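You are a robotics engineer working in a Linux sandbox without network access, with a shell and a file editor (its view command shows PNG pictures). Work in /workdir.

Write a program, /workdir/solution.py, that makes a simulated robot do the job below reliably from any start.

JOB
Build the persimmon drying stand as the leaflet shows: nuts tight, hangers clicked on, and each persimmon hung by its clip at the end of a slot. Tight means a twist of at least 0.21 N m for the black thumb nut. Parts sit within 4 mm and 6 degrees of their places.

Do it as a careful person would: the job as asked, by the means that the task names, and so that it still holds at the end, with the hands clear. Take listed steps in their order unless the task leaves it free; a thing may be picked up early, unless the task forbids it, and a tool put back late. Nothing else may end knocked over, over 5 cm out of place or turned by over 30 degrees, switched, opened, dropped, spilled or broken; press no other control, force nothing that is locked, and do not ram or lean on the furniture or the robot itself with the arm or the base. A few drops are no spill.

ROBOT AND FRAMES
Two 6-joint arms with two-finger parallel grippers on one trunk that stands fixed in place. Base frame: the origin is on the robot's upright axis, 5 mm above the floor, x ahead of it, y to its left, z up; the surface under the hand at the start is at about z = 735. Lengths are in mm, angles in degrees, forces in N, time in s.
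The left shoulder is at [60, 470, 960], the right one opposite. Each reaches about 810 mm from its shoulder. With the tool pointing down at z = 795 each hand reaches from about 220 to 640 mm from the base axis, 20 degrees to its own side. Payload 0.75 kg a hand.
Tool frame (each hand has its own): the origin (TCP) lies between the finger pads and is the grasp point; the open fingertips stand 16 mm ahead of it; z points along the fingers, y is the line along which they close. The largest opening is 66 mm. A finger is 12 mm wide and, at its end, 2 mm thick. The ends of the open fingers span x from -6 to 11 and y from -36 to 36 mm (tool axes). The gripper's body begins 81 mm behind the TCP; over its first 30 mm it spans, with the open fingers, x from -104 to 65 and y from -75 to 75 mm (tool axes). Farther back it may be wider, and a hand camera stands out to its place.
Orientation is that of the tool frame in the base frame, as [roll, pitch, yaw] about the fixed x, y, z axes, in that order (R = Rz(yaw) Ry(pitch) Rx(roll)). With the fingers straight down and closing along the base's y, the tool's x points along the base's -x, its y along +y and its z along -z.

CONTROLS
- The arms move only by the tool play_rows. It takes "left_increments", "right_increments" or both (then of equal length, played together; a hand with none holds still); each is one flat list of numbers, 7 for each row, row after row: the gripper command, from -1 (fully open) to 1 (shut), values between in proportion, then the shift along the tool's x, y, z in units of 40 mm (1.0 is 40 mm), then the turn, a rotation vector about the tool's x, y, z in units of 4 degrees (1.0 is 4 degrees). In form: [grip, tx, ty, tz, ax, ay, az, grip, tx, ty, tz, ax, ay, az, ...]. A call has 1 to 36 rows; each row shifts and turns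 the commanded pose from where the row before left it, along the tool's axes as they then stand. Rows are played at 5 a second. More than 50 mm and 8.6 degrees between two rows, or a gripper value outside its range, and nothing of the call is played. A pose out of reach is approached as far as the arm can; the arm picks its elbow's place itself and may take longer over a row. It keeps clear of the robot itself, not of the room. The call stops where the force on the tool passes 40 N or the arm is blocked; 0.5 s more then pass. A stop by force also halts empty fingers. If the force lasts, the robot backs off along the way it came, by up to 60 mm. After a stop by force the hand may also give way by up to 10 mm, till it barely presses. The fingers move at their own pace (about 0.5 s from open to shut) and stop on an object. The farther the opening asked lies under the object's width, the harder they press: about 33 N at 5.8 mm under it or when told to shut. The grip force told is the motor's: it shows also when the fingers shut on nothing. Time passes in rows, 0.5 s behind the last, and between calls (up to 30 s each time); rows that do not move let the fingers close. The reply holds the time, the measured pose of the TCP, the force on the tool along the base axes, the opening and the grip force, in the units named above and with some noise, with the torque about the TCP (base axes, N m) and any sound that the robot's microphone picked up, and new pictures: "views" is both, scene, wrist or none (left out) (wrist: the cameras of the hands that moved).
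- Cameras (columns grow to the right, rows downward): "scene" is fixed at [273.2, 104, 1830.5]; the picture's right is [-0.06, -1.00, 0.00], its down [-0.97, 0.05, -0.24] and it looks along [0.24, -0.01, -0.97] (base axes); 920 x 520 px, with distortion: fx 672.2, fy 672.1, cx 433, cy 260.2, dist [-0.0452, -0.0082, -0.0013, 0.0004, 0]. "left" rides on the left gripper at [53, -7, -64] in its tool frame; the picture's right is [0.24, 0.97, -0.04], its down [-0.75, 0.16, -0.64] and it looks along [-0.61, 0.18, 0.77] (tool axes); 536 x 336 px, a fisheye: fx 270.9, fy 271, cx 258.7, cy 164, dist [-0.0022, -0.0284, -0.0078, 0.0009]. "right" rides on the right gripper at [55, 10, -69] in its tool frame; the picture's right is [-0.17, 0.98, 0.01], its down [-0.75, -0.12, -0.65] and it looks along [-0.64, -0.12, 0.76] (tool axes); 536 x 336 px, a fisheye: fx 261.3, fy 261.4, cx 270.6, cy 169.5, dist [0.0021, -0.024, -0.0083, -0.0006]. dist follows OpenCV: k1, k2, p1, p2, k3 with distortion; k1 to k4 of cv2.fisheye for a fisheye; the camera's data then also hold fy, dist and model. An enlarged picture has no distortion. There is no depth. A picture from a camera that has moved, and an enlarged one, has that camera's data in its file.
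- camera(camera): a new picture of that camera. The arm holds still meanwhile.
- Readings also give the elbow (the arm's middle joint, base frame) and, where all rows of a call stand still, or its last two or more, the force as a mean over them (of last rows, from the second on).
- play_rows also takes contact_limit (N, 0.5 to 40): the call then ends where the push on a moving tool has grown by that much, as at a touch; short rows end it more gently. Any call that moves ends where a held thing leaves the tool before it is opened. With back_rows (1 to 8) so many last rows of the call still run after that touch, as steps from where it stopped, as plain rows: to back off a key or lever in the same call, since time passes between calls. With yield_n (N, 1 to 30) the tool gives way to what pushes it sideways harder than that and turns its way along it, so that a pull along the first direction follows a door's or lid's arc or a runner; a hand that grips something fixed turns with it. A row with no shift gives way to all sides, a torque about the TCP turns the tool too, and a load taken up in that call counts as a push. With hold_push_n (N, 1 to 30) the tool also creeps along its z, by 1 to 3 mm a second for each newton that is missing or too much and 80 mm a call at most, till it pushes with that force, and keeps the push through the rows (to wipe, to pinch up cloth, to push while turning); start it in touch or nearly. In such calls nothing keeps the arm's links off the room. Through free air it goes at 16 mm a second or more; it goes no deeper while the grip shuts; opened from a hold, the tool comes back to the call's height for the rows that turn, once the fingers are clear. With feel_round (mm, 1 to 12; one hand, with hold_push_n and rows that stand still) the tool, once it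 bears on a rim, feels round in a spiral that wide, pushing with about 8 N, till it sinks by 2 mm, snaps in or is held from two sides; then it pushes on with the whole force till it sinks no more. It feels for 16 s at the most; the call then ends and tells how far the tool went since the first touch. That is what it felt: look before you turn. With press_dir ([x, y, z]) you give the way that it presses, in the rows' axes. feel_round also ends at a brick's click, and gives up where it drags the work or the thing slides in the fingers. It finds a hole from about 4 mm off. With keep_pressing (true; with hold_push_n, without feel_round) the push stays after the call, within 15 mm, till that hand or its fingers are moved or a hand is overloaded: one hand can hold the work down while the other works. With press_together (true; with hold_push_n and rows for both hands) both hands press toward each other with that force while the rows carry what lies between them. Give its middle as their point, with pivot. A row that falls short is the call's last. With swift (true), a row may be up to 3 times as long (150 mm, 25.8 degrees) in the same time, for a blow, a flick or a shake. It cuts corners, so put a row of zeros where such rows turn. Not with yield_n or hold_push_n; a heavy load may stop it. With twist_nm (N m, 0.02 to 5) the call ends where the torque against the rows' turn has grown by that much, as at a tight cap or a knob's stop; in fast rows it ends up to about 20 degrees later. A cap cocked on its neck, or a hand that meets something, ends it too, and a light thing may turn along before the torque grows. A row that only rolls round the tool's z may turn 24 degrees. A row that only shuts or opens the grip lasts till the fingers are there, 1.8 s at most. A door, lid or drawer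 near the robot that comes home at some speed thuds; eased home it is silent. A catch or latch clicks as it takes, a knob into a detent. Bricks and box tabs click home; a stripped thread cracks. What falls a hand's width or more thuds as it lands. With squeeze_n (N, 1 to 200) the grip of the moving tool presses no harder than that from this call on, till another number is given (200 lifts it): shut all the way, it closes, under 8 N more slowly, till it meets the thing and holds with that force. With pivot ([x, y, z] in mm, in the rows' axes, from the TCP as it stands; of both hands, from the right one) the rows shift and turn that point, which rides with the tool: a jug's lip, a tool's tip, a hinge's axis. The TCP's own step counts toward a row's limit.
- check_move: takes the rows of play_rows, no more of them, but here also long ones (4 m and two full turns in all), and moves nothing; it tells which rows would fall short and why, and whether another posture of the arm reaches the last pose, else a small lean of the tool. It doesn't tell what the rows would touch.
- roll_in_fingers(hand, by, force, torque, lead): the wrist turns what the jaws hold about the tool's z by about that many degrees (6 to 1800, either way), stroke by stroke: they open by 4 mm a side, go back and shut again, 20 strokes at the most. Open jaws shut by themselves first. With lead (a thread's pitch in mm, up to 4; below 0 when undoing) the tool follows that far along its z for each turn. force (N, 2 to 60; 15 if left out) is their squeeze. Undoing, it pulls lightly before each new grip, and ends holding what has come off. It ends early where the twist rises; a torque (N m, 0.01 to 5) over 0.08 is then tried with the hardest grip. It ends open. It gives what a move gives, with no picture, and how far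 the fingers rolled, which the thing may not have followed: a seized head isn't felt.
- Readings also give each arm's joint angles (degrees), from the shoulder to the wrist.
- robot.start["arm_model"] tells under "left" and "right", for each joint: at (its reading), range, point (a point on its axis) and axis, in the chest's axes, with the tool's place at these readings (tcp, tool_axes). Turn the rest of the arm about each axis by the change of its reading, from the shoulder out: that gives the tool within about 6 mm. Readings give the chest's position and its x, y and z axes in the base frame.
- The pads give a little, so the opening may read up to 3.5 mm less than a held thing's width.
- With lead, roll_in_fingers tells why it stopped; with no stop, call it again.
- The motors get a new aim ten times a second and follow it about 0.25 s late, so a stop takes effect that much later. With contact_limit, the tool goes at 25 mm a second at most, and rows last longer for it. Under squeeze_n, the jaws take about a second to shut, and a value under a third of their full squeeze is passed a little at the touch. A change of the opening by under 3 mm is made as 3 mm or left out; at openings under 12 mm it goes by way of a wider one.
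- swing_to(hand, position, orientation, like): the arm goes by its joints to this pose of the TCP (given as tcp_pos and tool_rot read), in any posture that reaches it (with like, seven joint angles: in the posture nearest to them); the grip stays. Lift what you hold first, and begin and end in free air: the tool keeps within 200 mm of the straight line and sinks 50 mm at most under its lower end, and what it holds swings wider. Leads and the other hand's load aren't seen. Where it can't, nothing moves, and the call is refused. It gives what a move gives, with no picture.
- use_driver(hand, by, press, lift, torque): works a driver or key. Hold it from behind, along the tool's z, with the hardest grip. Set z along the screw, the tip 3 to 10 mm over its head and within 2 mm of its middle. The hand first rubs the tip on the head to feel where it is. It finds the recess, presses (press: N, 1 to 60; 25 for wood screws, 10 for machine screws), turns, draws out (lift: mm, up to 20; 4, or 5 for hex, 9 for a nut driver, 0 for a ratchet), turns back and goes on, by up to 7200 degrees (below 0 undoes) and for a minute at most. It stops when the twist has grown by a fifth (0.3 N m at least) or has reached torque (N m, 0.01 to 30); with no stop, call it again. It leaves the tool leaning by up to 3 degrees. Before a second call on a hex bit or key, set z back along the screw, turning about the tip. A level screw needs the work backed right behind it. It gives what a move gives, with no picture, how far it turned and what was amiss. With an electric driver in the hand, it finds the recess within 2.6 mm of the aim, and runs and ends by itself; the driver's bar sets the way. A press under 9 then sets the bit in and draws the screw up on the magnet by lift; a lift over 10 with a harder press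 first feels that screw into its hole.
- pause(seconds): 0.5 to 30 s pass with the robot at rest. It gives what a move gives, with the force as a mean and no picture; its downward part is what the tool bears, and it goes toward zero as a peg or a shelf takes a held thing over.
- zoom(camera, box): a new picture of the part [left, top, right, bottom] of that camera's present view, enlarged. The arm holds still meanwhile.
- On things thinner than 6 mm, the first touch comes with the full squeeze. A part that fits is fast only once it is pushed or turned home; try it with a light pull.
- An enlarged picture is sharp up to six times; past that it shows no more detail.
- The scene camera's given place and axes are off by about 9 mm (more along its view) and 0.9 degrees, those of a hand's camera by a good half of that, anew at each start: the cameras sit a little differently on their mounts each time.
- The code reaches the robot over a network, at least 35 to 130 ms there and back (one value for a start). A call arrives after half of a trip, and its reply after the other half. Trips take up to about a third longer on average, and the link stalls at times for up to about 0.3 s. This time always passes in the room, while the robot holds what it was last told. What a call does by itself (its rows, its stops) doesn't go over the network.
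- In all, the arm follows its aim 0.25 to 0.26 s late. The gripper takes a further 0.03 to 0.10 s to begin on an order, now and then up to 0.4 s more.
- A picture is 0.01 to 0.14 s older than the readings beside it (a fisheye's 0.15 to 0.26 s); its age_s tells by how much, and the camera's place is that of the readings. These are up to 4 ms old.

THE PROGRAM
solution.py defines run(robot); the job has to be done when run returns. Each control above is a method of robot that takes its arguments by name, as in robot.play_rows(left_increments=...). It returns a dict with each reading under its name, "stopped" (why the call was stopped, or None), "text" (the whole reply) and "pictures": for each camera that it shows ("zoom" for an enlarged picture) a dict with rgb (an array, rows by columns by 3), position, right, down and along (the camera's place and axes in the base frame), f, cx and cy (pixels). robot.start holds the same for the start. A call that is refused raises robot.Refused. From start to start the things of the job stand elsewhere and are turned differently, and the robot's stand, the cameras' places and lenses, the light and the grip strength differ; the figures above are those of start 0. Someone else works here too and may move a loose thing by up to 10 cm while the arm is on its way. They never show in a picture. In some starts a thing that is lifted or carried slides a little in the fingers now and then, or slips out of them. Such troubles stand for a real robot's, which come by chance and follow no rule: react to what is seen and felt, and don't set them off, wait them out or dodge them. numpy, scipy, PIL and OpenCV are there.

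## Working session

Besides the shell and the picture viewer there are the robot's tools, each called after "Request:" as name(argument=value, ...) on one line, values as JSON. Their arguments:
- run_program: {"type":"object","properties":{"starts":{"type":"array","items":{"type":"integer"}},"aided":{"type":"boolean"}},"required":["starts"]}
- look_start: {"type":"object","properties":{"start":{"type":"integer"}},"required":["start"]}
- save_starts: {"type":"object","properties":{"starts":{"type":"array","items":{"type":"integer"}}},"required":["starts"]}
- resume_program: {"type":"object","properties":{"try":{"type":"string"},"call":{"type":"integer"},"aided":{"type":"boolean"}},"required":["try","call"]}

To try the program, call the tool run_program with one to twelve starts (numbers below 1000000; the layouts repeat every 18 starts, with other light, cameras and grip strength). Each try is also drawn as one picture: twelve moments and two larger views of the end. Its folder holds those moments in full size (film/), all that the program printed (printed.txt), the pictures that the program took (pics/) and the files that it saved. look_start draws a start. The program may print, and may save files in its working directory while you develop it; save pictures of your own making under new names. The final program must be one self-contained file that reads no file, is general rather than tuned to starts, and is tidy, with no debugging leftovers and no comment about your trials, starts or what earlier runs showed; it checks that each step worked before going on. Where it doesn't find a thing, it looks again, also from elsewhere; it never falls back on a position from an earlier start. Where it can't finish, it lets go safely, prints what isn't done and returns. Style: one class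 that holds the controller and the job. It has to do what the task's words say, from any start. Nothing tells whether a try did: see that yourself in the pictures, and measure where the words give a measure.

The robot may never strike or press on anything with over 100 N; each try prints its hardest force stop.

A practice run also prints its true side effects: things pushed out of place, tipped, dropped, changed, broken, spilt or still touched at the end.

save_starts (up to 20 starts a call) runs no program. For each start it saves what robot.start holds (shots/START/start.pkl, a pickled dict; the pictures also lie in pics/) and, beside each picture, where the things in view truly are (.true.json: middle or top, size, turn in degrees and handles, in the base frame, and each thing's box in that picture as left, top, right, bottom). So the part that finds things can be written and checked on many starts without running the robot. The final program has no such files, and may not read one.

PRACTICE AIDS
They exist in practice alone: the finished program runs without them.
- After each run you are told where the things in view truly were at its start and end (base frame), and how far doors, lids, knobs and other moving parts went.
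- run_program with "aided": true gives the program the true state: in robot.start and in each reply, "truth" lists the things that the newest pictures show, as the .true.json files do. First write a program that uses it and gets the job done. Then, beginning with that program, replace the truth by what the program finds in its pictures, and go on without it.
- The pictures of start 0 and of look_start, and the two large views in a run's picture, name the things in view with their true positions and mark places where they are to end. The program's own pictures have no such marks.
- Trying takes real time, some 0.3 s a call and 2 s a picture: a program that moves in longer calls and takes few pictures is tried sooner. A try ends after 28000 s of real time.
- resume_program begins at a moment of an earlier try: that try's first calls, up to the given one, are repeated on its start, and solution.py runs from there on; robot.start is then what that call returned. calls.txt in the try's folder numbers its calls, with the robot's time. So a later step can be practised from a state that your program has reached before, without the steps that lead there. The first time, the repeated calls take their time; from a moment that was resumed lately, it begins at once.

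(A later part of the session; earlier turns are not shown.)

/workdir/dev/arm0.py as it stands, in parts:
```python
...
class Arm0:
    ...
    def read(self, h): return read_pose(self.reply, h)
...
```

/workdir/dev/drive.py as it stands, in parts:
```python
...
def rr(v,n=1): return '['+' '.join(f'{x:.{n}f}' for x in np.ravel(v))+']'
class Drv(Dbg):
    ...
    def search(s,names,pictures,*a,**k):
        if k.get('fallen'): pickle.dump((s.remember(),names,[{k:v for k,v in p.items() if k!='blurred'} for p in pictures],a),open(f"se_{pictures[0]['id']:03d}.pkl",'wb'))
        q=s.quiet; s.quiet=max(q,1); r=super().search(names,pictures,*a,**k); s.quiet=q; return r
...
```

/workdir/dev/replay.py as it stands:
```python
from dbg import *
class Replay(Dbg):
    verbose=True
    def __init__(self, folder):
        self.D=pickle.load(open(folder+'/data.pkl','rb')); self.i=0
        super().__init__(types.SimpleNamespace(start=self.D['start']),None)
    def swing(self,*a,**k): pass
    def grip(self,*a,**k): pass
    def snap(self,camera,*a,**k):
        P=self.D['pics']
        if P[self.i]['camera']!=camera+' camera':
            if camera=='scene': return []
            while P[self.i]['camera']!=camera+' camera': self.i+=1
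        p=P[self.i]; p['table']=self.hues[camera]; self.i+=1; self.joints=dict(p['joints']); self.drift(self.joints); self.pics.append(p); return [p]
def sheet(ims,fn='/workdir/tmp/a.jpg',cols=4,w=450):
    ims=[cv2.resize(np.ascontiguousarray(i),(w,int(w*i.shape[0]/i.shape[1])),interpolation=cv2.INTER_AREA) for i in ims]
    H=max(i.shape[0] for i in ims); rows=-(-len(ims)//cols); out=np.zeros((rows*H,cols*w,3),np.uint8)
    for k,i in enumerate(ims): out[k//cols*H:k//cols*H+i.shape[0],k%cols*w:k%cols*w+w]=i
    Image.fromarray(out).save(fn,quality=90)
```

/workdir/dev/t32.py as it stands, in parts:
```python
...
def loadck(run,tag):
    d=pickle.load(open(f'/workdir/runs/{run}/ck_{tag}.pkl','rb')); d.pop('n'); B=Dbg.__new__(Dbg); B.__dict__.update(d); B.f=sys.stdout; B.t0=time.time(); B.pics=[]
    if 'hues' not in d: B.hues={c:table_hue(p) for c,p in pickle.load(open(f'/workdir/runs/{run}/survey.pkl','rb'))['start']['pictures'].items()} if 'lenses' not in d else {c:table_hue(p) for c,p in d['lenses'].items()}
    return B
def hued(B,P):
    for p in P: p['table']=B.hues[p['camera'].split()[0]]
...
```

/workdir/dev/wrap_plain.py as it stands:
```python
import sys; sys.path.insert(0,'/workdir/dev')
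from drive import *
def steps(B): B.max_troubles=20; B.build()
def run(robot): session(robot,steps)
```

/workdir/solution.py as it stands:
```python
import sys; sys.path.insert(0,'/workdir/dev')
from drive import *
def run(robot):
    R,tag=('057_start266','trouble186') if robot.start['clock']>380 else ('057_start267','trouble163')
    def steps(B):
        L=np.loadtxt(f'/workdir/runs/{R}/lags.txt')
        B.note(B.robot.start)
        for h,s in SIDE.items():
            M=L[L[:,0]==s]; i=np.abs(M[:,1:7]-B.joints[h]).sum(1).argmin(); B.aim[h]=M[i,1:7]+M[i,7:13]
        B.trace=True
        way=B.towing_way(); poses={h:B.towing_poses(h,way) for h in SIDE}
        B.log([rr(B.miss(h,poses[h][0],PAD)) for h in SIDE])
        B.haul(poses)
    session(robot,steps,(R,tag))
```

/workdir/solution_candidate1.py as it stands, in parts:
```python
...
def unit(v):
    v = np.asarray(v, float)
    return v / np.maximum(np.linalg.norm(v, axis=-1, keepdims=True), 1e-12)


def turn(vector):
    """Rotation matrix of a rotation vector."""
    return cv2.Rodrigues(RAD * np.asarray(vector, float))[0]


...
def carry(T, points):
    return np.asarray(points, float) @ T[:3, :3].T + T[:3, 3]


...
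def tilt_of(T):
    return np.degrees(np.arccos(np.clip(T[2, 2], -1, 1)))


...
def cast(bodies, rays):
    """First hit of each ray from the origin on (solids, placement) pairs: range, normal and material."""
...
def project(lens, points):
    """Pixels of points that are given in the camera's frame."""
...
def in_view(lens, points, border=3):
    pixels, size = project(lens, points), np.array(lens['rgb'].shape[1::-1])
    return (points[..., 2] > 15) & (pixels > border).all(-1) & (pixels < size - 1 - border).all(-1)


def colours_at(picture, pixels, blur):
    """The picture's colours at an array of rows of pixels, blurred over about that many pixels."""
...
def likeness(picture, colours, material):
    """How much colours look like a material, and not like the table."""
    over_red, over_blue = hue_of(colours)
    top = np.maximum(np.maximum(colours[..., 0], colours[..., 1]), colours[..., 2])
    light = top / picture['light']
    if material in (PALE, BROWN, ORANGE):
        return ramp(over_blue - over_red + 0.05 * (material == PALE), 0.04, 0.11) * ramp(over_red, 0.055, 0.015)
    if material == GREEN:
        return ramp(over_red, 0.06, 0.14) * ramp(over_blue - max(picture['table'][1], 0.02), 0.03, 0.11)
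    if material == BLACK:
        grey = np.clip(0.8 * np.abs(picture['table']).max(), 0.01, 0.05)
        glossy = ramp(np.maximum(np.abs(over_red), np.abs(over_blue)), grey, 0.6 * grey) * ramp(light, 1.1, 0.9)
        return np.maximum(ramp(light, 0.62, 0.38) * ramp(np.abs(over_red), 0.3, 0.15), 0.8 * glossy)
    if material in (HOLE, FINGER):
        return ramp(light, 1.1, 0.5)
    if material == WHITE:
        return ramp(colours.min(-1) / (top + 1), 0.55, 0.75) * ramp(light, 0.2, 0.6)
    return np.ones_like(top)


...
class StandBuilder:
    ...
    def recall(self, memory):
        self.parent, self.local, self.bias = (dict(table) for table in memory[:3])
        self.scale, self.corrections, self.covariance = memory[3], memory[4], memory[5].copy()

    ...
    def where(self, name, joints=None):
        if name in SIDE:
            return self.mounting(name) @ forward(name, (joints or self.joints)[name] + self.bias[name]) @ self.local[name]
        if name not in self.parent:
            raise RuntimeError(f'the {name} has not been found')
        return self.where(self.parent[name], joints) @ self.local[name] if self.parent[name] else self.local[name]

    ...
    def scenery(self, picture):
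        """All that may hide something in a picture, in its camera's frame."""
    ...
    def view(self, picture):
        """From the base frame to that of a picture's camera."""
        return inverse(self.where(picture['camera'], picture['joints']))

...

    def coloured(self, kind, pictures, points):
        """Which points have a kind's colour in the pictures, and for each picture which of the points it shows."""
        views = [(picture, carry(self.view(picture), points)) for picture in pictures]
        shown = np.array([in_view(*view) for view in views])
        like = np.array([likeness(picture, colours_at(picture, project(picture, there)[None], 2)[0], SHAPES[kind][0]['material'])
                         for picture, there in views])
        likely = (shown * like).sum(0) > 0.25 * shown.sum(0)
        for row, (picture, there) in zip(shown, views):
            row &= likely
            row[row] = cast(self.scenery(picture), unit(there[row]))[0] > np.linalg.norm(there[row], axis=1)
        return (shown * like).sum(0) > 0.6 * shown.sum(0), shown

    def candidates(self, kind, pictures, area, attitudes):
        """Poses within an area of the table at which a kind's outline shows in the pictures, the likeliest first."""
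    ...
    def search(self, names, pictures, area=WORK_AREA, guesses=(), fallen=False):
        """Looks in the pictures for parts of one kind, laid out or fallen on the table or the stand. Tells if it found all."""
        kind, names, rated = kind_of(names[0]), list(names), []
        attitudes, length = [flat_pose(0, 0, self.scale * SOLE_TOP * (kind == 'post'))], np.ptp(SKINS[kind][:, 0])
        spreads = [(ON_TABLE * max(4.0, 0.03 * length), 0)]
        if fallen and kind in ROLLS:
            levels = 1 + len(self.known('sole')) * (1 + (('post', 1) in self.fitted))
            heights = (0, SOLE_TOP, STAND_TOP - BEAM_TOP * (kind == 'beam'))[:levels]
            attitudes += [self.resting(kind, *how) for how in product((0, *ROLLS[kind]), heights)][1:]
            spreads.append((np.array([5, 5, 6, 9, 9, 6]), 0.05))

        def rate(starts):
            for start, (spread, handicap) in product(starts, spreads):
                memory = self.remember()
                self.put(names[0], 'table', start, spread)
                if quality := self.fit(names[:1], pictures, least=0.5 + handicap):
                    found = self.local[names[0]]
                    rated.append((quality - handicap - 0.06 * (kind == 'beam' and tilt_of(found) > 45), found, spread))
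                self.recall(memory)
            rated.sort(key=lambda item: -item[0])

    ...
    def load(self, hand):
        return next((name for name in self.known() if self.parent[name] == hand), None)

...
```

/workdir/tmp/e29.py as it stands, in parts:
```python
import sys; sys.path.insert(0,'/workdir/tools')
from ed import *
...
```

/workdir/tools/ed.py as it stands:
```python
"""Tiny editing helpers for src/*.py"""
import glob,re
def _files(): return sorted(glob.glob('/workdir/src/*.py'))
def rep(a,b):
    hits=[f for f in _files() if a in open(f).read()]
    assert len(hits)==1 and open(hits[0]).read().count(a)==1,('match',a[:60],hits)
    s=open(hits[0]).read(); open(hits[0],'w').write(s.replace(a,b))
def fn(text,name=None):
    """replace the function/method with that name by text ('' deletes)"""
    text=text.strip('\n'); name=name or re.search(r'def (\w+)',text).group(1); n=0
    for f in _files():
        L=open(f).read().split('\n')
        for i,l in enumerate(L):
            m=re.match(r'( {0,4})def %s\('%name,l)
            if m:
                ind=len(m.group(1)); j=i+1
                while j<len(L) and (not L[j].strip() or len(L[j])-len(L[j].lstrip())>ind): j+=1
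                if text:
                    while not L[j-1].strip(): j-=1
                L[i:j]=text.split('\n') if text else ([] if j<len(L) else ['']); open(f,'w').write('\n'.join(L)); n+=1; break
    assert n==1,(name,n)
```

View /workdir/tmp/a.jpg

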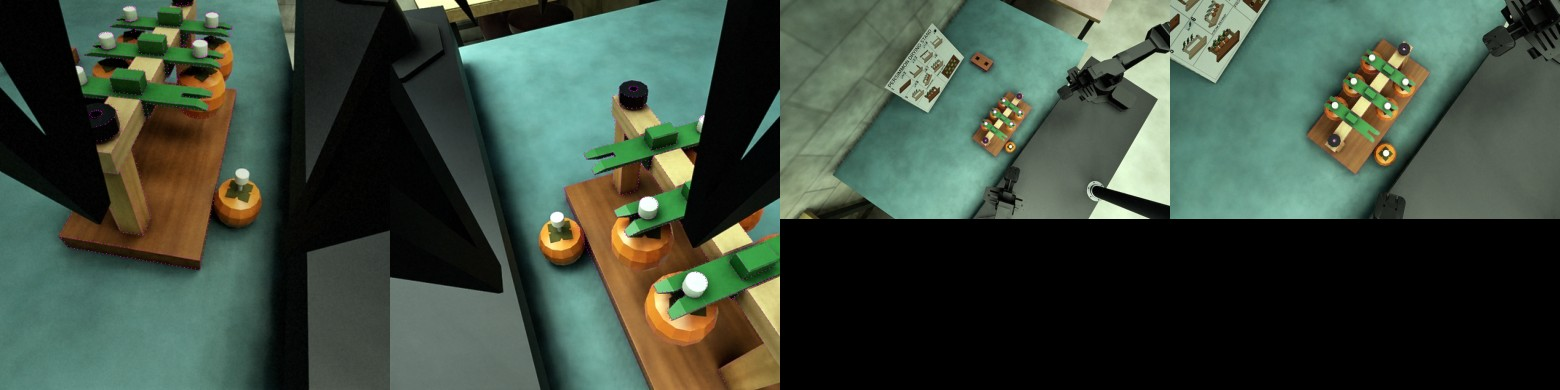

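```bash
cd /workdir && nproc && cat > tmp/e30.py <<'E'
import sys; sys.path.insert(0,'/workdir/tools')
from ed import *
fn('''    def coloured(self, kind, pictures, points):
        """Round which points the pictures have a kind's colour, and for each picture which of the points it shows."""
        body, views = SHAPES[kind][0], [(picture, carry(self.view(picture), points)) for picture in pictures]
        ring = 0.42 * np.ptp(body['corners'], axis=0).min() * np.array([[turn(a * UP) @ X] for a in (0, 120, 240)])
        shown = np.array([in_view(*view) for view in views])
        like = np.median([likeness(picture, colours_at(picture, project(picture, there + ring), 2), body['material'])
                          for picture, there in views], axis=1)
        likely = (shown * like).sum(0) > 0.25 * shown.sum(0)
        for row, (picture, there) in zip(shown, views):
            row &= likely
            row[row] = cast(self.scenery(picture), unit(there[row]))[0] > np.linalg.norm(there[row], axis=1)
        return (shown * like).sum(0) > 0.6 * shown.sum(0), shown
''')
rep("0.8 * np.abs(picture['table']).max(), 0.01, 0.05)","0.8 * np.abs(picture['table']).max(), 0.01, 0.07)")
E
cat > dev/se_all.py <<'E'
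from t32 import *
from multiprocessing import Pool
def one(f):
    run=f.split('/')[-2]
    try:
        tag=sorted(glob.glob(f'/workdir/runs/{run}/ck_*.pkl'))[0].split('ck_')[-1][:-4]
        C=loadck(run,tag); mem,names,P,a=pickle.load(open(f,'rb')); C.recall(mem); hued(C,P); C.quiet=2; C.f=open(os.devnull,'w'); C.gape=GAPE
        fit=C.fit; Q=[]
        def f2(*x,**k): Q.append(fit(*x,**k)); return Q[-1]
        C.fit=f2; t=time.time(); r=C.search(names,P,*a,fallen=True)
        return f"{run} {f[-7:-4]} {names[0]} "+(f"{Q[-1]:.2f} {rr(C.where(names[0])[:3,3],0)} t{tilt_of(C.where(names[0])):.0f}" if r else '-')
    except Exception as e: return f'{run} {f[-7:-4]} ERR {e!r}'[:90]
if __name__=='__main__':
    F=sorted(glob.glob('/workdir/runs/0[45]*/se_*.pkl'))
    with Pool(os.cpu_count()) as p: open(sys.argv[1],'w').write('\n'.join(p.map(one,F,1))+'\n')
E
ls runs/0[45]*/se_*.pkl | wc -l; cd dev; time timeout 560 python3 se_all.py ../tmp/se_old.txt
```

```text
2
876
real	9m20.008s
user	0m0.557s
sys	0m0.064s
```

```bash
cd /workdir && pkill -f se_all; python3 - <<'E'
import re
s=open('dev/se_all.py').read()
s=s.replace("    with Pool","""    S=set(F); near=lambda f,d:any(f[:-7]+'%03d.pkl'%(int(f[-7:-4])+d*k) in S for k in (1,2))
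    F=[f for f in F if f.split('/')[-2]>='049' and f[-8]=='_' and not (near(f,1) and near(f,-1))]
    import collections; cnt=collections.Counter(); G=[]
    for f in F:
        cnt[f[:-11]]+=1
        if cnt[f[:-11]]<=8: G.append(f)
    F=G; print(len(F),flush=True)
    with Pool""")
open('dev/se_all.py','w').write(s)
E
cd dev; (python3 se_all.py ../tmp/se_old.txt & sleep 20; cd ..; python3 tmp/e30.py; wait; cd dev; python3 se_all.py ../tmp/se_new.txt); echo done
```

```text
72
72
Still running in the background as job /tmp/bash_jobs.1000/5893fadfa80f (pid 18980).
```

```bash
cd /workdir && python3 - <<'E'
import re
A=open('tmp/se_old.txt').read().splitlines(); B=open('tmp/se_new.txt').read().splitlines()
for a,b in zip(A,B):
    ka=re.sub(r' 0\.\d\d ',' ',a); kb=re.sub(r' 0\.\d\d ',' ',b)
    if ka!=kb: print('DIFF',a.replace('_start',' '),'=>',' '.join(b.split()[3:]))
print(sorted((re.search(r' (0\.\d\d) ',b).group(1),b.split()[2][:4],b.split()[-1],b.split()[0][1:3]+'_'+b.split()[0][9:]) for b in B if re.search(r' 0\.\d\d ',b)))
E
```

```text
DIFF 053 228 080 beam 0.50 [397 52 771] t90 => -
DIFF 053 228 135 nut 1 0.72 [488 -172 734] t0 => 1 0.71 [489 -172 734] t0
DIFF 054 225 099 nut 2 0.79 [291 -224 738] t0 => 2 0.79 [292 -224 738] t0
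DIFF 054 228 197 persimmon 2 0.80 [490 -33 778] t110 => 2 0.78 [490 -32 778] t109
DIFF 057 260 050 persimmon 6 0.81 [390 262 743] t0 => 6 0.81 [389 263 743] t0
DIFF 057 262 287 persimmon 5 - => 5 0.80 [233 81 735] t0
DIFF 057 262 314 persimmon 5 0.52 [300 77 780] t68 => 5 0.76 [234 81 735] t0
[('0.53', 'beam', 't180', '53_228'), ('0.56', 'beam', 't11', '51_254'), ('0.56', 'beam', 't180', '53_228'), ('0.60', 'beam', 't11', '51_254'), ('0.61', 'beam', 't11', '51_254'), ('0.66', 'nut', 't0', '53_228'), ('0.71', 'nut', 't0', '53_228'), ('0.74', 'pers', 't110', '51_243'), ('0.75', 'nut', 't0', '57_267'), ('0.76', 'nut', 't180', '50_209'), ('0.76', 'pers', 't0', '57_262'), ('0.77', 'nut', 't0', '50_257'), ('0.77', 'pers', 't0', '51_243'), ('0.78', 'pers', 't0', '57_262'), ('0.78', 'pers', 't109', '54_228'), ('0.79', 'nut', 't0', '54_225'), ('0.79', 'post', 't0', '51_32'), ('0.80', 'hang', 't0', '51_234'), ('0.80', 'pers', 't0', '57_262'), ('0.81', 'nut', 't0', '54_251'), ('0.81', 'nut', 't0', '57_262'), ('0.81', 'pers', 't0', '53_237'), ('0.81', 'pers', 't0', '57_260'), ('0.81', 'post', 't0', '57_263'), ('0.82', 'beam', 't6', '56_206'), ('0.82', 'nut', 't0', '51_219'), ('0.82', 'sole', 't0', '53_228'), ('0.82', 'sole', 't0', '55_230'), ('0.83', 'beam', 't0', '53_224'), ('0.83', 'pers', 't0', '51_243'), ('0.83', 'pers', 't0', '54_228'), ('0.84', 'beam', 't0', '53_236'), ('0.84', 'nut', 't0', '57_262'), ('0.84', 'pers', 't0', '51_219'), ('0.84', 'pers', 't0', '53_244'), ('0.85', 'beam', 't0', '54_201'), ('0.85', 'pers', 't0', '54_228'), ('0.86', 'beam', 't0', '51_256'), ('0.86', 'beam', 't0', '53_228'), ('0.86', 'pers', 't0', '53_248'), ('0.86', 'pers', 't0', '57_261'), ('0.87', 'beam', 't0', '50_209'), ('0.87', 'beam', 't0', '54_230'), ('0.87', 'beam', 't0', '54_230'), ('0.87',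 'beam', 't1', '55_230'), ('0.87', 'pers', 't0', '50_209'), ('0.87', 'pers', 't0', '50_257'), ('0.87', 'sole', 't0', '57_266'), ('0.87', 'sole', 't0', '57_267'), ('0.88', 'pers', 't107', '54_251'), ('0.89', 'beam', 't0', '54_230'), ('0.89', 'beam', 't0', '55_230'), ('0.89', 'pers', 't0', '51_219'), ('0.90', 'beam', 't0', '50_246'), ('0.90', 'beam', 't0', '51_32'), ('0.90', 'beam', 't0', '54_230'), ('0.90', 'beam', 't0', '54_230'), ('0.90', 'beam', 't0', '54_230'), ('0.90', 'beam', 't0', '54_230'), ('0.90', 'pers', 't104', '54_251'), ('0.91', 'beam', 't0', '54_230')]
```

```bash
cd /workdir && cat > tmp/e31.py <<'E'
import sys; sys.path.insert(0,'/workdir/tools')
from ed import *
rep("""        spreads = [(ON_TABLE * max(4.0, 0.03 * length), 0)]
""","""        spreads, least = [(ON_TABLE * max(4.0, 0.03 * length), 0)], 0.6 if fallen and kind == 'persimmon' else 0.5
""")
rep("least=0.5 + handicap):","least=least + handicap):")
E
python3 tmp/e31.py && cp dev/wrap_plain.py solution.py
```

```text
(no output)
```

View /workdir/runs/057_start264/film.png

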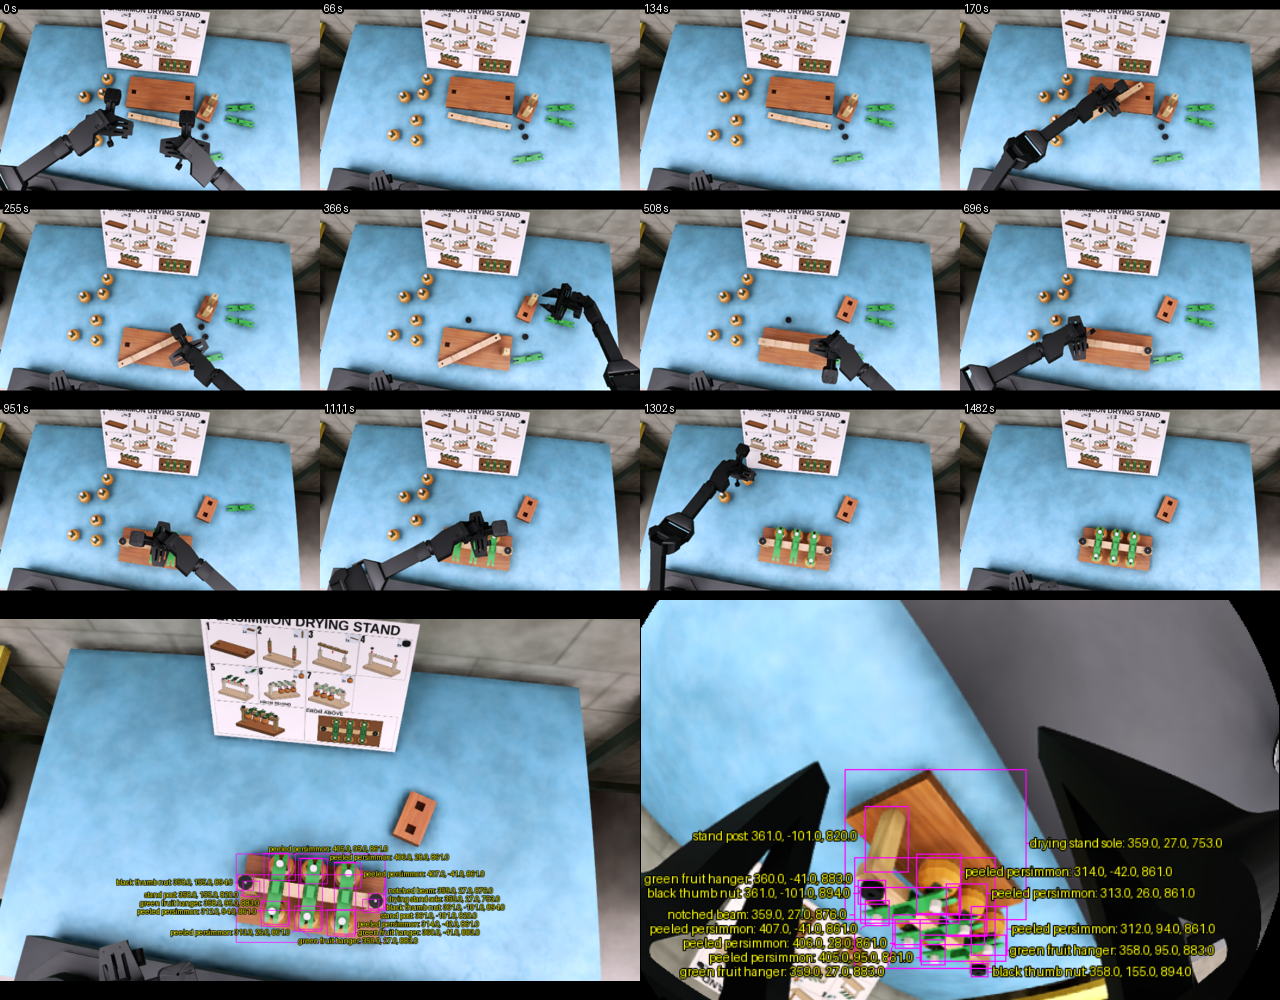

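View /workdir/start0/pics/000_scene.png

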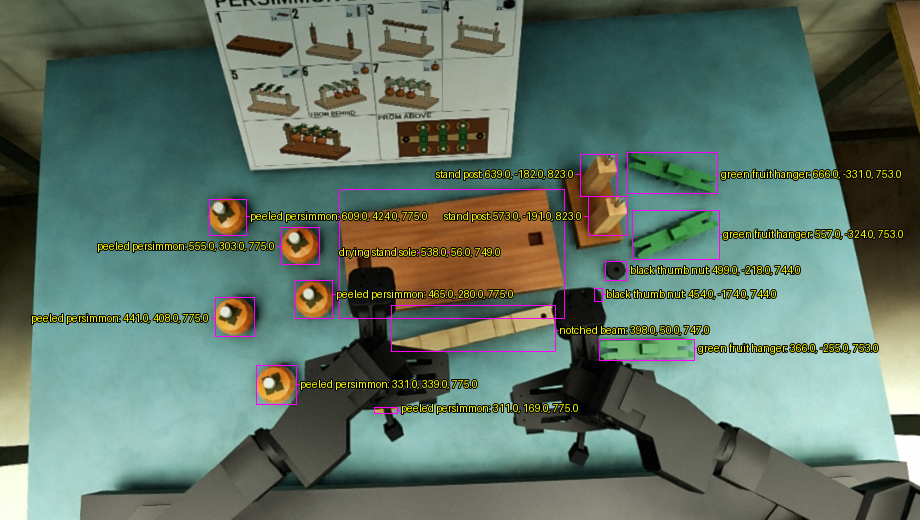

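Request:
run_program(starts=[268,269,270,271,272,273,274,275], aided=true)

```text
start 268: the program ran to its end; ended at 1735 s after 1150 calls; force stops 0; side effects: none; picture: runs/060_start268/film.png
truly, at the start (base frame, mm): drying stand sole middle [566.0, -1.0, 760.0], turned -97.0 degrees; notched beam middle [425.0, 5.0, 757.0], turned -90.0 degrees; stand post middle [538.0, -249.0, 833.0], turned 87.0 degrees; stand post middle [604.0, -252.0, 833.0], turned 176.0 degrees; peeled persimmon middle [363.0, 212.0, 786.0], turned -127.0 degrees; peeled persimmon middle [523.0, 241.0, 786.0], turned -82.0 degrees; peeled persimmon middle [651.0, 213.0, 786.0], turned -101.0 degrees; peeled persimmon middle [471.0, 313.0, 786.0], turned -67.0 degrees; peeled persimmon middle [558.0, 339.0, 786.0], turned -84.0 degrees; peeled persimmon middle [658.0, 359.0, 786.0], turned -93.0 degrees; black thumb nut middle [404.0, -214.0, 754.0], turned -59.0 degrees; black thumb nut middle [351.0, -148.0, 754.0], turned -112.0 degrees; green fruit hanger middle [417.0, -389.0, 763.0], turned 0.0 degrees; green fruit hanger middle [503.0, -394.0, 763.0], turned 1.0 degrees; green fruit hanger middle [593.0, -416.0, 763.0], turned 4.0 degrees; post block middle [571.0, -251.0, 760.0], turned -93.0 degrees
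truly, at the end (base frame, mm): drying stand sole middle [338.0, 10.0, 760.0], turned -87.0 degrees; notched beam middle [338.0, 10.0, 894.0], turned -87.0 degrees; stand post middle [346.0, -130.0, 833.0], turned 93.0 degrees; stand post middle [331.0, 150.0, 833.0], turned -178.0 degrees; peeled persimmon middle [389.0, 13.0, 877.0], turned -44.0 degrees; peeled persimmon middle [393.0, -61.0, 877.0], turned -153.0 degrees; peeled persimmon middle [291.0, -68.0, 877.0], turned -161.0 degrees; peeled persimmon middle [385.0, 87.0, 877.0], turned -137.0 degrees; peeled persimmon middle [287.0, 6.0, 877.0], turned -104.0 degrees; peeled persimmon middle [283.0, 82.0, 877.0], turned -108.0 degrees; black thumb nut middle [346.0, -130.0, 913.0], turned 162.0 degrees; black thumb nut middle [331.0, 150.0, 913.0], turned 175.0 degrees; green fruit hanger middle [342.0, -65.0, 902.0], turned -87.0 degrees; green fruit hanger middle [338.0, 10.0, 902.0], turned -87.0 degrees; green fruit hanger middle [334.0, 85.0, 902.0], turned 93.0 degrees

start 269: the program ran to its end; ended at 2156 s after 1331 calls; force stops 1, the hardest at 40 N; side effects: none; picture: runs/060_start269/film.png
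truly, at the start (base frame, mm): drying stand sole middle [596.0, 96.0, 746.0], turned -83.0 degrees; notched beam middle [456.0, 33.0, 744.0], turned -84.0 degrees; stand post middle [578.0, -150.0, 821.0], turned 91.0 degrees; stand post middle [645.0, -155.0, 821.0], turned -3.0 degrees; peeled persimmon middle [343.0, 255.0, 773.0], turned -107.0 degrees; peeled persimmon middle [479.0, 320.0, 773.0], turned -92.0 degrees; peeled persimmon middle [617.0, 329.0, 773.0], turned -122.0 degrees; peeled persimmon middle [386.0, 368.0, 773.0], turned -110.0 degrees; peeled persimmon middle [494.0, 452.0, 773.0], turned -90.0 degrees; peeled persimmon middle [594.0, 420.0, 773.0], turned -101.0 degrees; black thumb nut middle [338.0, -48.0, 741.0], turned -75.0 degrees; black thumb nut middle [399.0, -97.0, 741.0], turned -62.0 degrees; green fruit hanger middle [477.0, -343.0, 750.0], turned 2.0 degrees; green fruit hanger middle [563.0, -294.0, 750.0], turned -15.0 degrees; green fruit hanger middle [689.0, -282.0, 750.0], turned -7.0 degrees; post block middle [612.0, -152.0, 746.0], turned -93.0 degrees
truly, at the end (base frame, mm): drying stand sole middle [350.0, -9.0, 746.0], turned -90.0 degrees; notched beam middle [350.0, -8.0, 882.0], turned -90.0 degrees; stand post middle [350.0, -151.0, 821.0], turned 89.0 degrees; stand post middle [350.0, 133.0, 821.0], turned 89.0 degrees; peeled persimmon middle [402.0, -84.0, 865.0], turned -178.0 degrees; peeled persimmon middle [401.0, -8.0, 865.0], turned 174.0 degrees; peeled persimmon middle [298.0, -83.0, 865.0], turned -153.0 degrees; peeled persimmon middle [401.0, 68.0, 865.0], turned 148.0 degrees; peeled persimmon middle [298.0, -9.0, 865.0], turned -97.0 degrees; peeled persimmon middle [298.0, 68.0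, 865.0], turned -157.0 degrees; black thumb nut middle [350.0, 133.0, 902.0], turned 138.0 degrees; black thumb nut middle [350.0, -151.0, 902.0], turned -115.0 degrees; green fruit hanger middle [350.0, -84.0, 890.0], turned -90.0 degrees; green fruit hanger middle [350.0, -8.0, 890.0], turned 90.0 degrees; green fruit hanger middle [350.0, 67.0, 890.0], turned 90.0 degrees

start 270: the program ran to its end; ended at 1717 s after 1123 calls; force stops 0; side effects: none; picture: runs/060_start270/film.png
truly, at the start (base frame, mm): drying stand sole middle [538.0, 56.0, 749.0], turned -84.0 degrees; notched beam middle [398.0, 50.0, 747.0], turned -79.0 degrees; stand post middle [573.0, -191.0, 823.0], turned 97.0 degrees; stand post middle [639.0, -182.0, 823.0], turned -85.0 degrees; peeled persimmon middle [311.0, 169.0, 775.0], turned -62.0 degrees; peeled persimmon middle [465.0, 280.0, 775.0], turned -94.0 degrees; peeled persimmon middle [555.0, 303.0, 775.0], turned -99.0 degrees; peeled persimmon middle [331.0, 339.0, 775.0], turned -117.0 degrees; peeled persimmon middle [441.0, 408.0, 775.0], turned -70.0 degrees; peeled persimmon middle [609.0, 424.0, 775.0], turned -100.0 degrees; black thumb nut middle [454.0, -174.0, 744.0], turned -118.0 degrees; black thumb nut middle [499.0, -218.0, 744.0], turned -41.0 degrees; green fruit hanger middle [366.0, -255.0, 753.0], turned 0.0 degrees; green fruit hanger middle [557.0, -324.0, 753.0], turned 21.0 degrees; green fruit hanger middle [666.0, -331.0, 753.0], turned -20.0 degrees
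truly, at the end (base frame, mm): drying stand sole middle [338.0, 0.0, 749.0], turned -91.0 degrees; notched beam middle [338.0, 0.0, 885.0], turned -91.0 degrees; stand post middle [337.0, -142.0, 823.0], turned -91.0 degrees; stand post middle [340.0, 143.0, 823.0], turned -1.0 degrees; peeled persimmon middle [287.0, 0.0, 868.0], turned 59.0 degrees; peeled persimmon middle [389.0, -77.0, 868.0], turned -165.0 degrees; peeled persimmon middle [391.0, 75.0, 868.0], turned -158.0 degrees; peeled persimmon middle [390.0, -1.0, 868.0], turned 150.0 degrees; peeled persimmon middle [286.0, -76.0, 868.0], turned -70.0 degrees; peeled persimmon middle [288.0, 76.0, 868.0], turned -172.0 degrees; black thumb nut middle [340.0, 143.0, 905.0], turned -109.0 degrees; black thumb nut middle [337.0, -142.0, 905.0], turned 91.0 degrees; green fruit hanger middle [338.0, -76.0, 893.0], turned -91.0 degrees; green fruit hanger middle [338.0, 0.0, 893.0], turned 89.0 degrees; green fruit hanger middle [339.0, 76.0, 893.0], turned 89.0 degrees

start 271: the program ran to its end; ended at 1661 s after 1105 calls; force stops 0; side effects: none; picture: runs/060_start271/film.png
truly, at the start (base frame, mm): drying stand sole middle [597.0, 47.0, 752.0], turned -93.0 degrees; notched beam middle [392.0, 54.0, 750.0], turned -84.0 degrees; stand post middle [560.0, -195.0, 825.0], turned 85.0 degrees; stand post middle [626.0, -200.0, 825.0], turned 171.0 degrees; peeled persimmon middle [371.0, 282.0, 778.0], turned -107.0 degrees; peeled persimmon middle [532.0, 279.0, 778.0], turned -73.0 degrees; peeled persimmon middle [606.0, 302.0, 778.0], turned -103.0 degrees; peeled persimmon middle [408.0, 408.0, 778.0], turned -122.0 degrees; peeled persimmon middle [495.0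, 400.0, 778.0], turned -104.0 degrees; peeled persimmon middle [659.0, 390.0, 778.0], turned -113.0 degrees; black thumb nut middle [343.0, -75.0, 747.0], turned -73.0 degrees; black thumb nut middle [326.0, -169.0, 747.0], turned -64.0 degrees; green fruit hanger middle [378.0, -294.0, 756.0], turned 5.0 degrees; green fruit hanger middle [493.0, -296.0, 756.0], turned 6.0 degrees; green fruit hanger middle [698.0, -363.0, 756.0], turned 16.0 degrees; post block middle [593.0, -197.0, 752.0], turned -95.0 degrees
truly, at the end (base frame, mm): drying stand sole middle [352.0, 2.0, 752.0], turned -90.0 degrees; notched beam middle [352.0, 1.0, 885.0], turned -90.0 degrees; stand post middle [351.0, -138.0, 825.0], turned 89.0 degrees; stand post middle [352.0, 141.0, 825.0], turned -91.0 degrees; peeled persimmon middle [402.0, -73.0, 869.0], turned -140.0 degrees; peeled persimmon middle [403.0, 1.0, 869.0], turned -146.0 degrees; peeled persimmon middle [403.0, 75.0, 869.0], turned -130.0 degrees; peeled persimmon middle [301.0, -73.0, 869.0], turned -124.0 degrees; peeled persimmon middle [301.0, 2.0, 869.0], turned -109.0 degrees; peeled persimmon middle [302.0, 76.0, 869.0], turned -135.0 degrees; black thumb nut middle [352.0, 141.0, 905.0], turned -42.0 degrees; black thumb nut middle [351.0, -138.0, 905.0], turned -168.0 degrees; green fruit hanger middle [352.0, -73.0, 893.0], turned -90.0 degrees; green fruit hanger middle [352.0, 1.0, 893.0], turned 90.0 degrees; green fruit hanger middle [352.0, 76.0, 893.0], turned 89.0 degrees

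start 272: the program ran to its end; ended at 1623 s after 1078 calls; force stops 0; side effects: none; picture: runs/060_start272/film.png
truly, at the start (base frame, mm): drying stand sole middle [594.0, 92.0, 746.0], turned -101.0 degrees; notched beam middle [395.0, 34.0, 744.0], turned -84.0 degrees; stand post middle [625.0, -180.0, 815.0], turned 98.0 degrees; stand post middle [687.0, -170.0, 815.0], turned 98.0 degrees; peeled persimmon middle [412.0, 307.0, 770.0], turned -105.0 degrees; peeled persimmon middle [486.0, 338.0, 770.0], turned -83.0 degrees; peeled persimmon middle [636.0, 320.0, 770.0], turned -98.0 degrees; peeled persimmon middle [274.0, 381.0, 770.0], turned -64.0 degrees; peeled persimmon middle [433.0, 407.0, 770.0], turned -104.0 degrees; peeled persimmon middle [492.0, 446.0, 770.0], turned -89.0 degrees; black thumb nut middle [524.0, -205.0, 741.0], turned -96.0 degrees; black thumb nut middle [543.0, -132.0, 741.0], turned -92.0 degrees; green fruit hanger middle [480.0, -374.0, 749.0], turned 9.0 degrees; green fruit hanger middle [572.0, -333.0, 749.0], turned 11.0 degrees; green fruit hanger middle [678.0, -328.0, 749.0], turned -23.0 degrees
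truly, at the end (base frame, mm): drying stand sole middle [351.0, 0.0, 746.0], turned -91.0 degrees; notched beam middle [350.0, -1.0, 872.0], turned -91.0 degrees; stand post middle [349.0, -133.0, 815.0], turned 89.0 degrees; stand post middle [353.0, 132.0, 815.0], turned 178.0 degrees; peeled persimmon middle [397.0, -73.0, 857.0], turned -170.0 degrees; peeled persimmon middle [398.0, -1.0, 857.0], turned -173.0 degrees; peeled persimmon middle [302.0, 0.0, 857.0], turned -130.0 degrees; peeled persimmon middle [400.0, 68.0, 857.0], turned 179.0 degrees; peeled persimmon middle [301.0, -71.0, 857.0], turned 136.0 degrees; peeled persimmon middle [304.0, 70.0, 857.0], turned 171.0 degrees; black thumb nut middle [353.0, 132.0, 891.0], turned 77.0 degrees; black thumb nut middle [349.0, -133.0, 891.0], turned -86.0 degrees; green fruit hanger middle [349.0, -71.0, 880.0], turned -91.0 degrees; green fruit hanger middle [350.0, -1.0, 880.0], turned 89.0 degrees; green fruit hanger middle [352.0, 70.0, 880.0], turned 88.0 degrees

start 273: the program ran to its end; ended at 1598 s after 1042 calls; force stops 0; side effects: none; picture: runs/060_start273/film.png
truly, at the start (base frame, mm): drying stand sole middle [596.0, -65.0, 754.0], turned -108.0 degrees; notched beam middle [375.0, -30.0, 752.0], turned -121.0 degrees; stand post middle [494.0, -320.0, 822.0], turned 75.0 degrees; stand post middle [553.0, -336.0, 822.0], turned 161.0 degrees; peeled persimmon middle [373.0, 181.0, 778.0], turned -103.0 degrees; peeled persimmon middle [482.0, 175.0, 778.0], turned -71.0 degrees; peeled persimmon middle [671.0, 149.0, 778.0], turned -94.0 degrees; peeled persimmon middle [496.0, 302.0, 778.0], turned -142.0 degrees; peeled persimmon middle [576.0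, 272.0, 778.0], turned -69.0 degrees; peeled persimmon middle [702.0, 250.0, 778.0], turned -95.0 degrees; black thumb nut middle [426.0, -266.0, 749.0], turned -99.0 degrees; black thumb nut middle [299.0, -298.0, 749.0], turned -129.0 degrees; green fruit hanger middle [370.0, -451.0, 757.0], turned 24.0 degrees; green fruit hanger middle [455.0, -444.0, 757.0], turned 6.0 degrees; green fruit hanger middle [572.0, -494.0, 757.0], turned 37.0 degrees; post block middle [524.0, -328.0, 754.0], turned -105.0 degrees
truly, at the end (base frame, mm): drying stand sole middle [343.0, 3.0, 754.0], turned -89.0 degrees; notched beam middle [343.0, 3.0, 878.0], turned -89.0 degrees; stand post middle [345.0, -127.0, 822.0], turned 91.0 degrees; stand post middle [342.0, 133.0, 822.0], turned 180.0 degrees; peeled persimmon middle [391.0, -66.0, 863.0], turned 52.0 degrees; peeled persimmon middle [295.0, 72.0, 863.0], turned -100.0 degrees; peeled persimmon middle [390.0, 3.0, 863.0], turned -95.0 degrees; peeled persimmon middle [390.0, 73.0, 863.0], turned 139.0 degrees; peeled persimmon middle [296.0, -67.0, 863.0], turned -88.0 degrees; peeled persimmon middle [296.0, 2.0, 863.0], turned -111.0 degrees; black thumb nut middle [345.0, -127.0, 896.0], turned 74.0 degrees; black thumb nut middle [342.0, 133.0, 896.0], turned 147.0 degrees; green fruit hanger middle [344.0, -66.0, 885.0], turned -89.0 degrees; green fruit hanger middle [343.0, 3.0, 885.0], turned -89.0 degrees; green fruit hanger middle [343.0, 72.0, 885.0], turned 90.0 degrees

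start 274: the program ran to its end; ended at 1613 s after 1088 calls; force stops 0; side effects: none; picture: runs/060_start274/film.png
truly, at the start (base frame, mm): drying stand sole middle [576.0, -50.0, 753.0], turned -81.0 degrees; notched beam middle [427.0, -115.0, 751.0], turned -70.0 degrees; stand post middle [673.0, -271.0, 820.0], turned 100.0 degrees; stand post middle [733.0, -262.0, 820.0], turned 98.0 degrees; peeled persimmon middle [369.0, 188.0, 776.0], turned -97.0 degrees; peeled persimmon middle [463.0, 172.0, 776.0], turned -81.0 degrees; peeled persimmon middle [552.0, 176.0, 776.0], turned -72.0 degrees; peeled persimmon middle [309.0, 257.0, 776.0], turned -53.0 degrees; peeled persimmon middle [385.0, 267.0, 776.0], turned -84.0 degrees; peeled persimmon middle [575.0, 326.0, 776.0], turned -68.0 degrees; black thumb nut middle [535.0, -265.0, 748.0], turned -57.0 degrees; black thumb nut middle [434.0, -338.0, 748.0], turned -51.0 degrees; green fruit hanger middle [571.0, -445.0, 756.0], turned 21.0 degrees; green fruit hanger middle [649.0, -402.0, 756.0], turned 11.0 degrees; green fruit hanger middle [759.0, -414.0, 756.0], turned 53.0 degrees; post block middle [703.0, -266.0, 753.0], turned -82.0 degrees
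truly, at the end (base frame, mm): drying stand sole middle [346.0, 2.0, 753.0], turned -90.0 degrees; notched beam middle [346.0, 2.0, 875.0], turned -90.0 degrees; stand post middle [346.0, -127.0, 820.0], turned 90.0 degrees; stand post middle [345.0, 131.0, 820.0], turned 180.0 degrees; peeled persimmon middle [299.0, -67.0, 860.0], turned 26.0 degrees; peeled persimmon middle [299.0, 70.0, 860.0], turned 154.0 degrees; peeled persimmon middle [393.0, -67.0, 860.0], turned -132.0 degrees; peeled persimmon middle [392.0, 70.0, 860.0], turned -120.0 degrees; peeled persimmon middle [392.0, 2.0, 860.0], turned -53.0 degrees; peeled persimmon middle [299.0, 2.0, 860.0], turned -106.0 degrees; black thumb nut middle [346.0, 131.0, 894.0], turned -14.0 degrees; black thumb nut middle [346.0, -127.0, 894.0], turned 67.0 degrees; green fruit hanger middle [346.0, -67.0, 883.0], turned 90.0 degrees; green fruit hanger middle [346.0, 2.0, 883.0], turned 90.0 degrees; green fruit hanger middle [346.0, 70.0, 883.0], turned 90.0 degrees

start 275: the program ran to its end; ended at 1877 s after 1212 calls; force stops 1, the hardest at 40 N; side effects: none; picture: runs/060_start275/film.png
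truly, at the start (base frame, mm): drying stand sole middle [568.0, -9.0, 758.0], turned -100.0 degrees; notched beam middle [430.0, -6.0, 756.0], turned -96.0 degrees; stand post middle [516.0, -259.0, 834.0], turned 86.0 degrees; stand post middle [584.0, -264.0, 834.0], turned 86.0 degrees; peeled persimmon middle [355.0, 150.0, 785.0], turned -108.0 degrees; peeled persimmon middle [529.0, 245.0, 785.0], turned -104.0 degrees; peeled persimmon middle [630.0, 206.0, 785.0], turned -82.0 degrees; peeled persimmon middle [324.0, 256.0, 785.0], turned -136.0 degrees; peeled persimmon middle [523.0, 356.0, 785.0], turned -99.0 degrees; peeled persimmon middle [640.0, 324.0, 785.0], turned -73.0 degrees; black thumb nut middle [312.0, -91.0, 753.0], turned -79.0 degrees; black thumb nut middle [320.0, -193.0, 753.0], turned -90.0 degrees; green fruit hanger middle [419.0, -421.0, 762.0], turned 21.0 degrees; green fruit hanger middle [521.0, -403.0, 762.0], turned -2.0 degrees; green fruit hanger middle [655.0, -344.0, 762.0], turned 0.0 degrees; post block middle [550.0, -262.0, 758.0], turned -94.0 degrees
truly, at the end (base frame, mm): drying stand sole middle [353.0, -2.0, 758.0], turned -90.0 degrees; notched beam middle [353.0, -2.0, 896.0], turned -90.0 degrees; stand post middle [355.0, -146.0, 834.0], turned 89.0 degrees; stand post middle [352.0, 142.0, 834.0], turned 89.0 degrees; peeled persimmon middle [302.0, -79.0, 879.0], turned 91.0 degrees; peeled persimmon middle [406.0, -2.0, 879.0], turned -168.0 degrees; peeled persimmon middle [405.0, 75.0, 879.0], turned -83.0 degrees; peeled persimmon middle [406.0, -79.0, 879.0], turned -77.0 degrees; peeled persimmon middle [301.0, -3.0, 879.0], turned 167.0 degrees; peeled persimmon middle [300.0, 75.0,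 879.0], turned -86.0 degrees; black thumb nut middle [355.0, -146.0, 916.0], turned -155.0 degrees; black thumb nut middle [352.0, 142.0, 916.0], turned -2.0 degrees; green fruit hanger middle [354.0, -79.0, 904.0], turned -89.0 degrees; green fruit hanger middle [353.0, -2.0, 904.0], turned 90.0 degrees; green fruit hanger middle [353.0, 75.0, 904.0], turned 90.0 degrees
```

```bash
cd /workdir && tools/tr 060
```

```text
== 060_start268 l15 r9 
818 start_nut the nut 1 is askew in the fingers
829 LOAD nut 1 True [-0.6 -0.2 -2.5] tilt 0.76 [2.8 -1.9 -2.0 -6.5 -0.2]
1031 tighten_nut (left hand): the held thing left the tool
1735 CPU 229 MB 363
== 060_start269 l4 r38 l6 r6 
353 lay_out (left hand): the force on the tool passed its limit at 40 N (the readings are from after the stop)
413 FOUND sole [361.7 45.4 731.9] 0.08 [1.7 5.4 -0.4 -0.0 0.1]
446 FOUND beam [351.4 77.1 758.4] 0.65 [2.4 6.0 -2.1 0.2 0.6]
1457 hang_persimmon (left hand): the held thing left the tool
1564 FOUND persimmon 1 [350.7 366.7 773.5] 109.37 [1.2 4.8 2.2 0.0 -1.6]
1610 hang_persimmon the persimmon 1 has slipped
1621 LOAD persimmon 1 True [-0.2 91.4 0.2] tilt 23.88 [1.8 4.9 -0.6 0.0 -0.1]
1936 hang_persimmon (left hand): the held thing left the tool
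1955 FOUND persimmon 5 [500.5 457.7 732.4] 0.0 [0.5 5.7 -0.5 0.0 0.0]
2156 CPU 414 MB 451
== 060_start270 l0 r17 
1716 CPU 225 MB 357
== 060_start271 l14 r20 
1038 click_hanger the fingers did not close on the hanger 2
1055 FOUND hanger 2 [476.4 -203.4 737.9] 0.0 [-0.7 -3.4 -1.5 -0.6 0.0]
1661 CPU 230 MB 357
== 060_start272 l12 r25 
1623 CPU 200 MB 326
== 060_start273 l42 r5 
1598 CPU 221 MB 315
== 060_start274 l18 r13 
1613 CPU 220 MB 317
== 060_start275 l15 r6 
623 start_nut the nut 1 is not where it was
653 FOUND nut 1 [293.0 -211.7 742.2] 0.0 [-5.0 3.3 -2.3 0.3 0.0]
896 start_nut (left hand): the force on the tool passed its limit at 40 N (the readings are from after the stop)
967 start_nut the nut 2 is askew in the fingers
981 LOAD nut 2 True [-0.2 -0.2 -1.3] tilt 1.66 [-7.6 4.1 -2.6 -1.6 -0.3]
1877 CPU 280 MB 341
```

```bash
cd /workdir && W=150 tools/win 060_start269 343 354 | cut -c1-110; W=150 tools/win 060_start275 860 897 | cut -c1-170;  W=150 tools/win 060_start268 1015 1032 | cut -c1-170; awk '$2>1018 && $2<1033' runs/060_start268/calls.txt | tr '\n' ';'
```

```text
|343     l [393.8 220.6 749.5] lag [-0.91 -1.26 0.41 -0.51 -0.04 -0.00] F [10 -2 5] o 0.0 
|343     r [408.7 -64.0 757.1] lag [1.09 0.12 0.83 0.79 0.81 -0.14] F [11 7 10] o 0.0 
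|345     l [384.9 214.7 751.0] lag [-0.92 -1.02 0.29 -0.71 0.14 0.06] F [13 -1 6] o 0.0 
|345     r [396.5 -70.6 756.5] lag [1.15 0.25 0.52 0.43 1.00 0.08] F [12 7 9] o 0.0 
|347     l [378.4 208.1 753.3] lag [-1.05 -0.82 0.55 -0.87 -0.08 0.27] F [9 1 8] o 0.0 
|347     r [385.7 -77.7 755.3] lag [1.01 0.09 0.67 0.50 0.34 0.06] F [13 10 9] o 0.0 
|348     l [371.8 201.7 755.2] lag [-1.12 -0.37 0.41 -1.05 -0.05 0.21] F [12 1 12] o 0.0 
|348     r [377.6 -83.4 754.4] lag [0.84 -0.12 1.05 0.42 0.37 -0.04] F [14 12 10] o 0.0 
|350     l [363.8 193.5 755.2] lag [-0.92 -0.17 0.38 -0.92 -0.20 0.27] F [6 3 11] o 0.0 
|350     r [367.6 -90.8 752.6] lag [0.49 -0.22 0.94 0.17 0.25 -0.27] F [11 10 8] o 0.0 
|351     l [360.0 188.5 754.3] lag [-1.20 1.70 -0.19 -1.17 -0.48 0.30] F [-4 16 27] o 0.0 
|351     r [361.2 -96.7 752.3] lag [0.23 -0.25 1.04 -0.19 0.48 0.02] F [12 14 8] o 0.0 
|353 TROUBLE lay_out the arm was stopped: stopped in row 5 (left hand): the force on the tool passed its limit
h=0.22 |876 CK twist_-1 517
|876 GRASP nut 2 left lean 0 w 30.5 [477 44 742]
|889 SWING left [0.1 0.4 -1.1 -0.1 0.2 -0.5] 31
nut 2@138l:0.74 0 |889 look nut 2 d[1.0 -1.8 -0.3]0.2 e[-5.8 1.9 -2.4 0.4 0.1]
|892 SWING left [0.0 -0.9 -2.8 -0.1 1.1 0.2] 4
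|895 settle 3 [-7.4 8.4 -29.4] [0.3 -0.1 -0.7] 0.5
|896 TROUBLE start_nut the arm was stopped: stopped in row 3 (left hand): the force on the tool passed its limit at 40 N (the readings are from after 
|1031 TROUBLE tighten_nut the arm was stopped: stopped in row 1 (left hand): the held thing left the tool; the commanded pose is now the measured one
642 1018.7 s play_rows;643 1019.5 s play_rows;644 1020.3 s play_rows;645 1021.1 s play_rows;646 1021.9 s play_rows;647 1022.7 s play_rows;648 1023.5 s play_rows;649 1024.2 s play_rows;650 1025.0 s play_rows;651 1025.8 s play_rows;652 1026.6 s play_rows;653 1027.4 s play_rows;654 1028.2 s play_rows;655 1029.0 s play_rows;656 1029.8 s play_rows;657 1031.3 s play_rows;658 1032.1 s swing_to;
```

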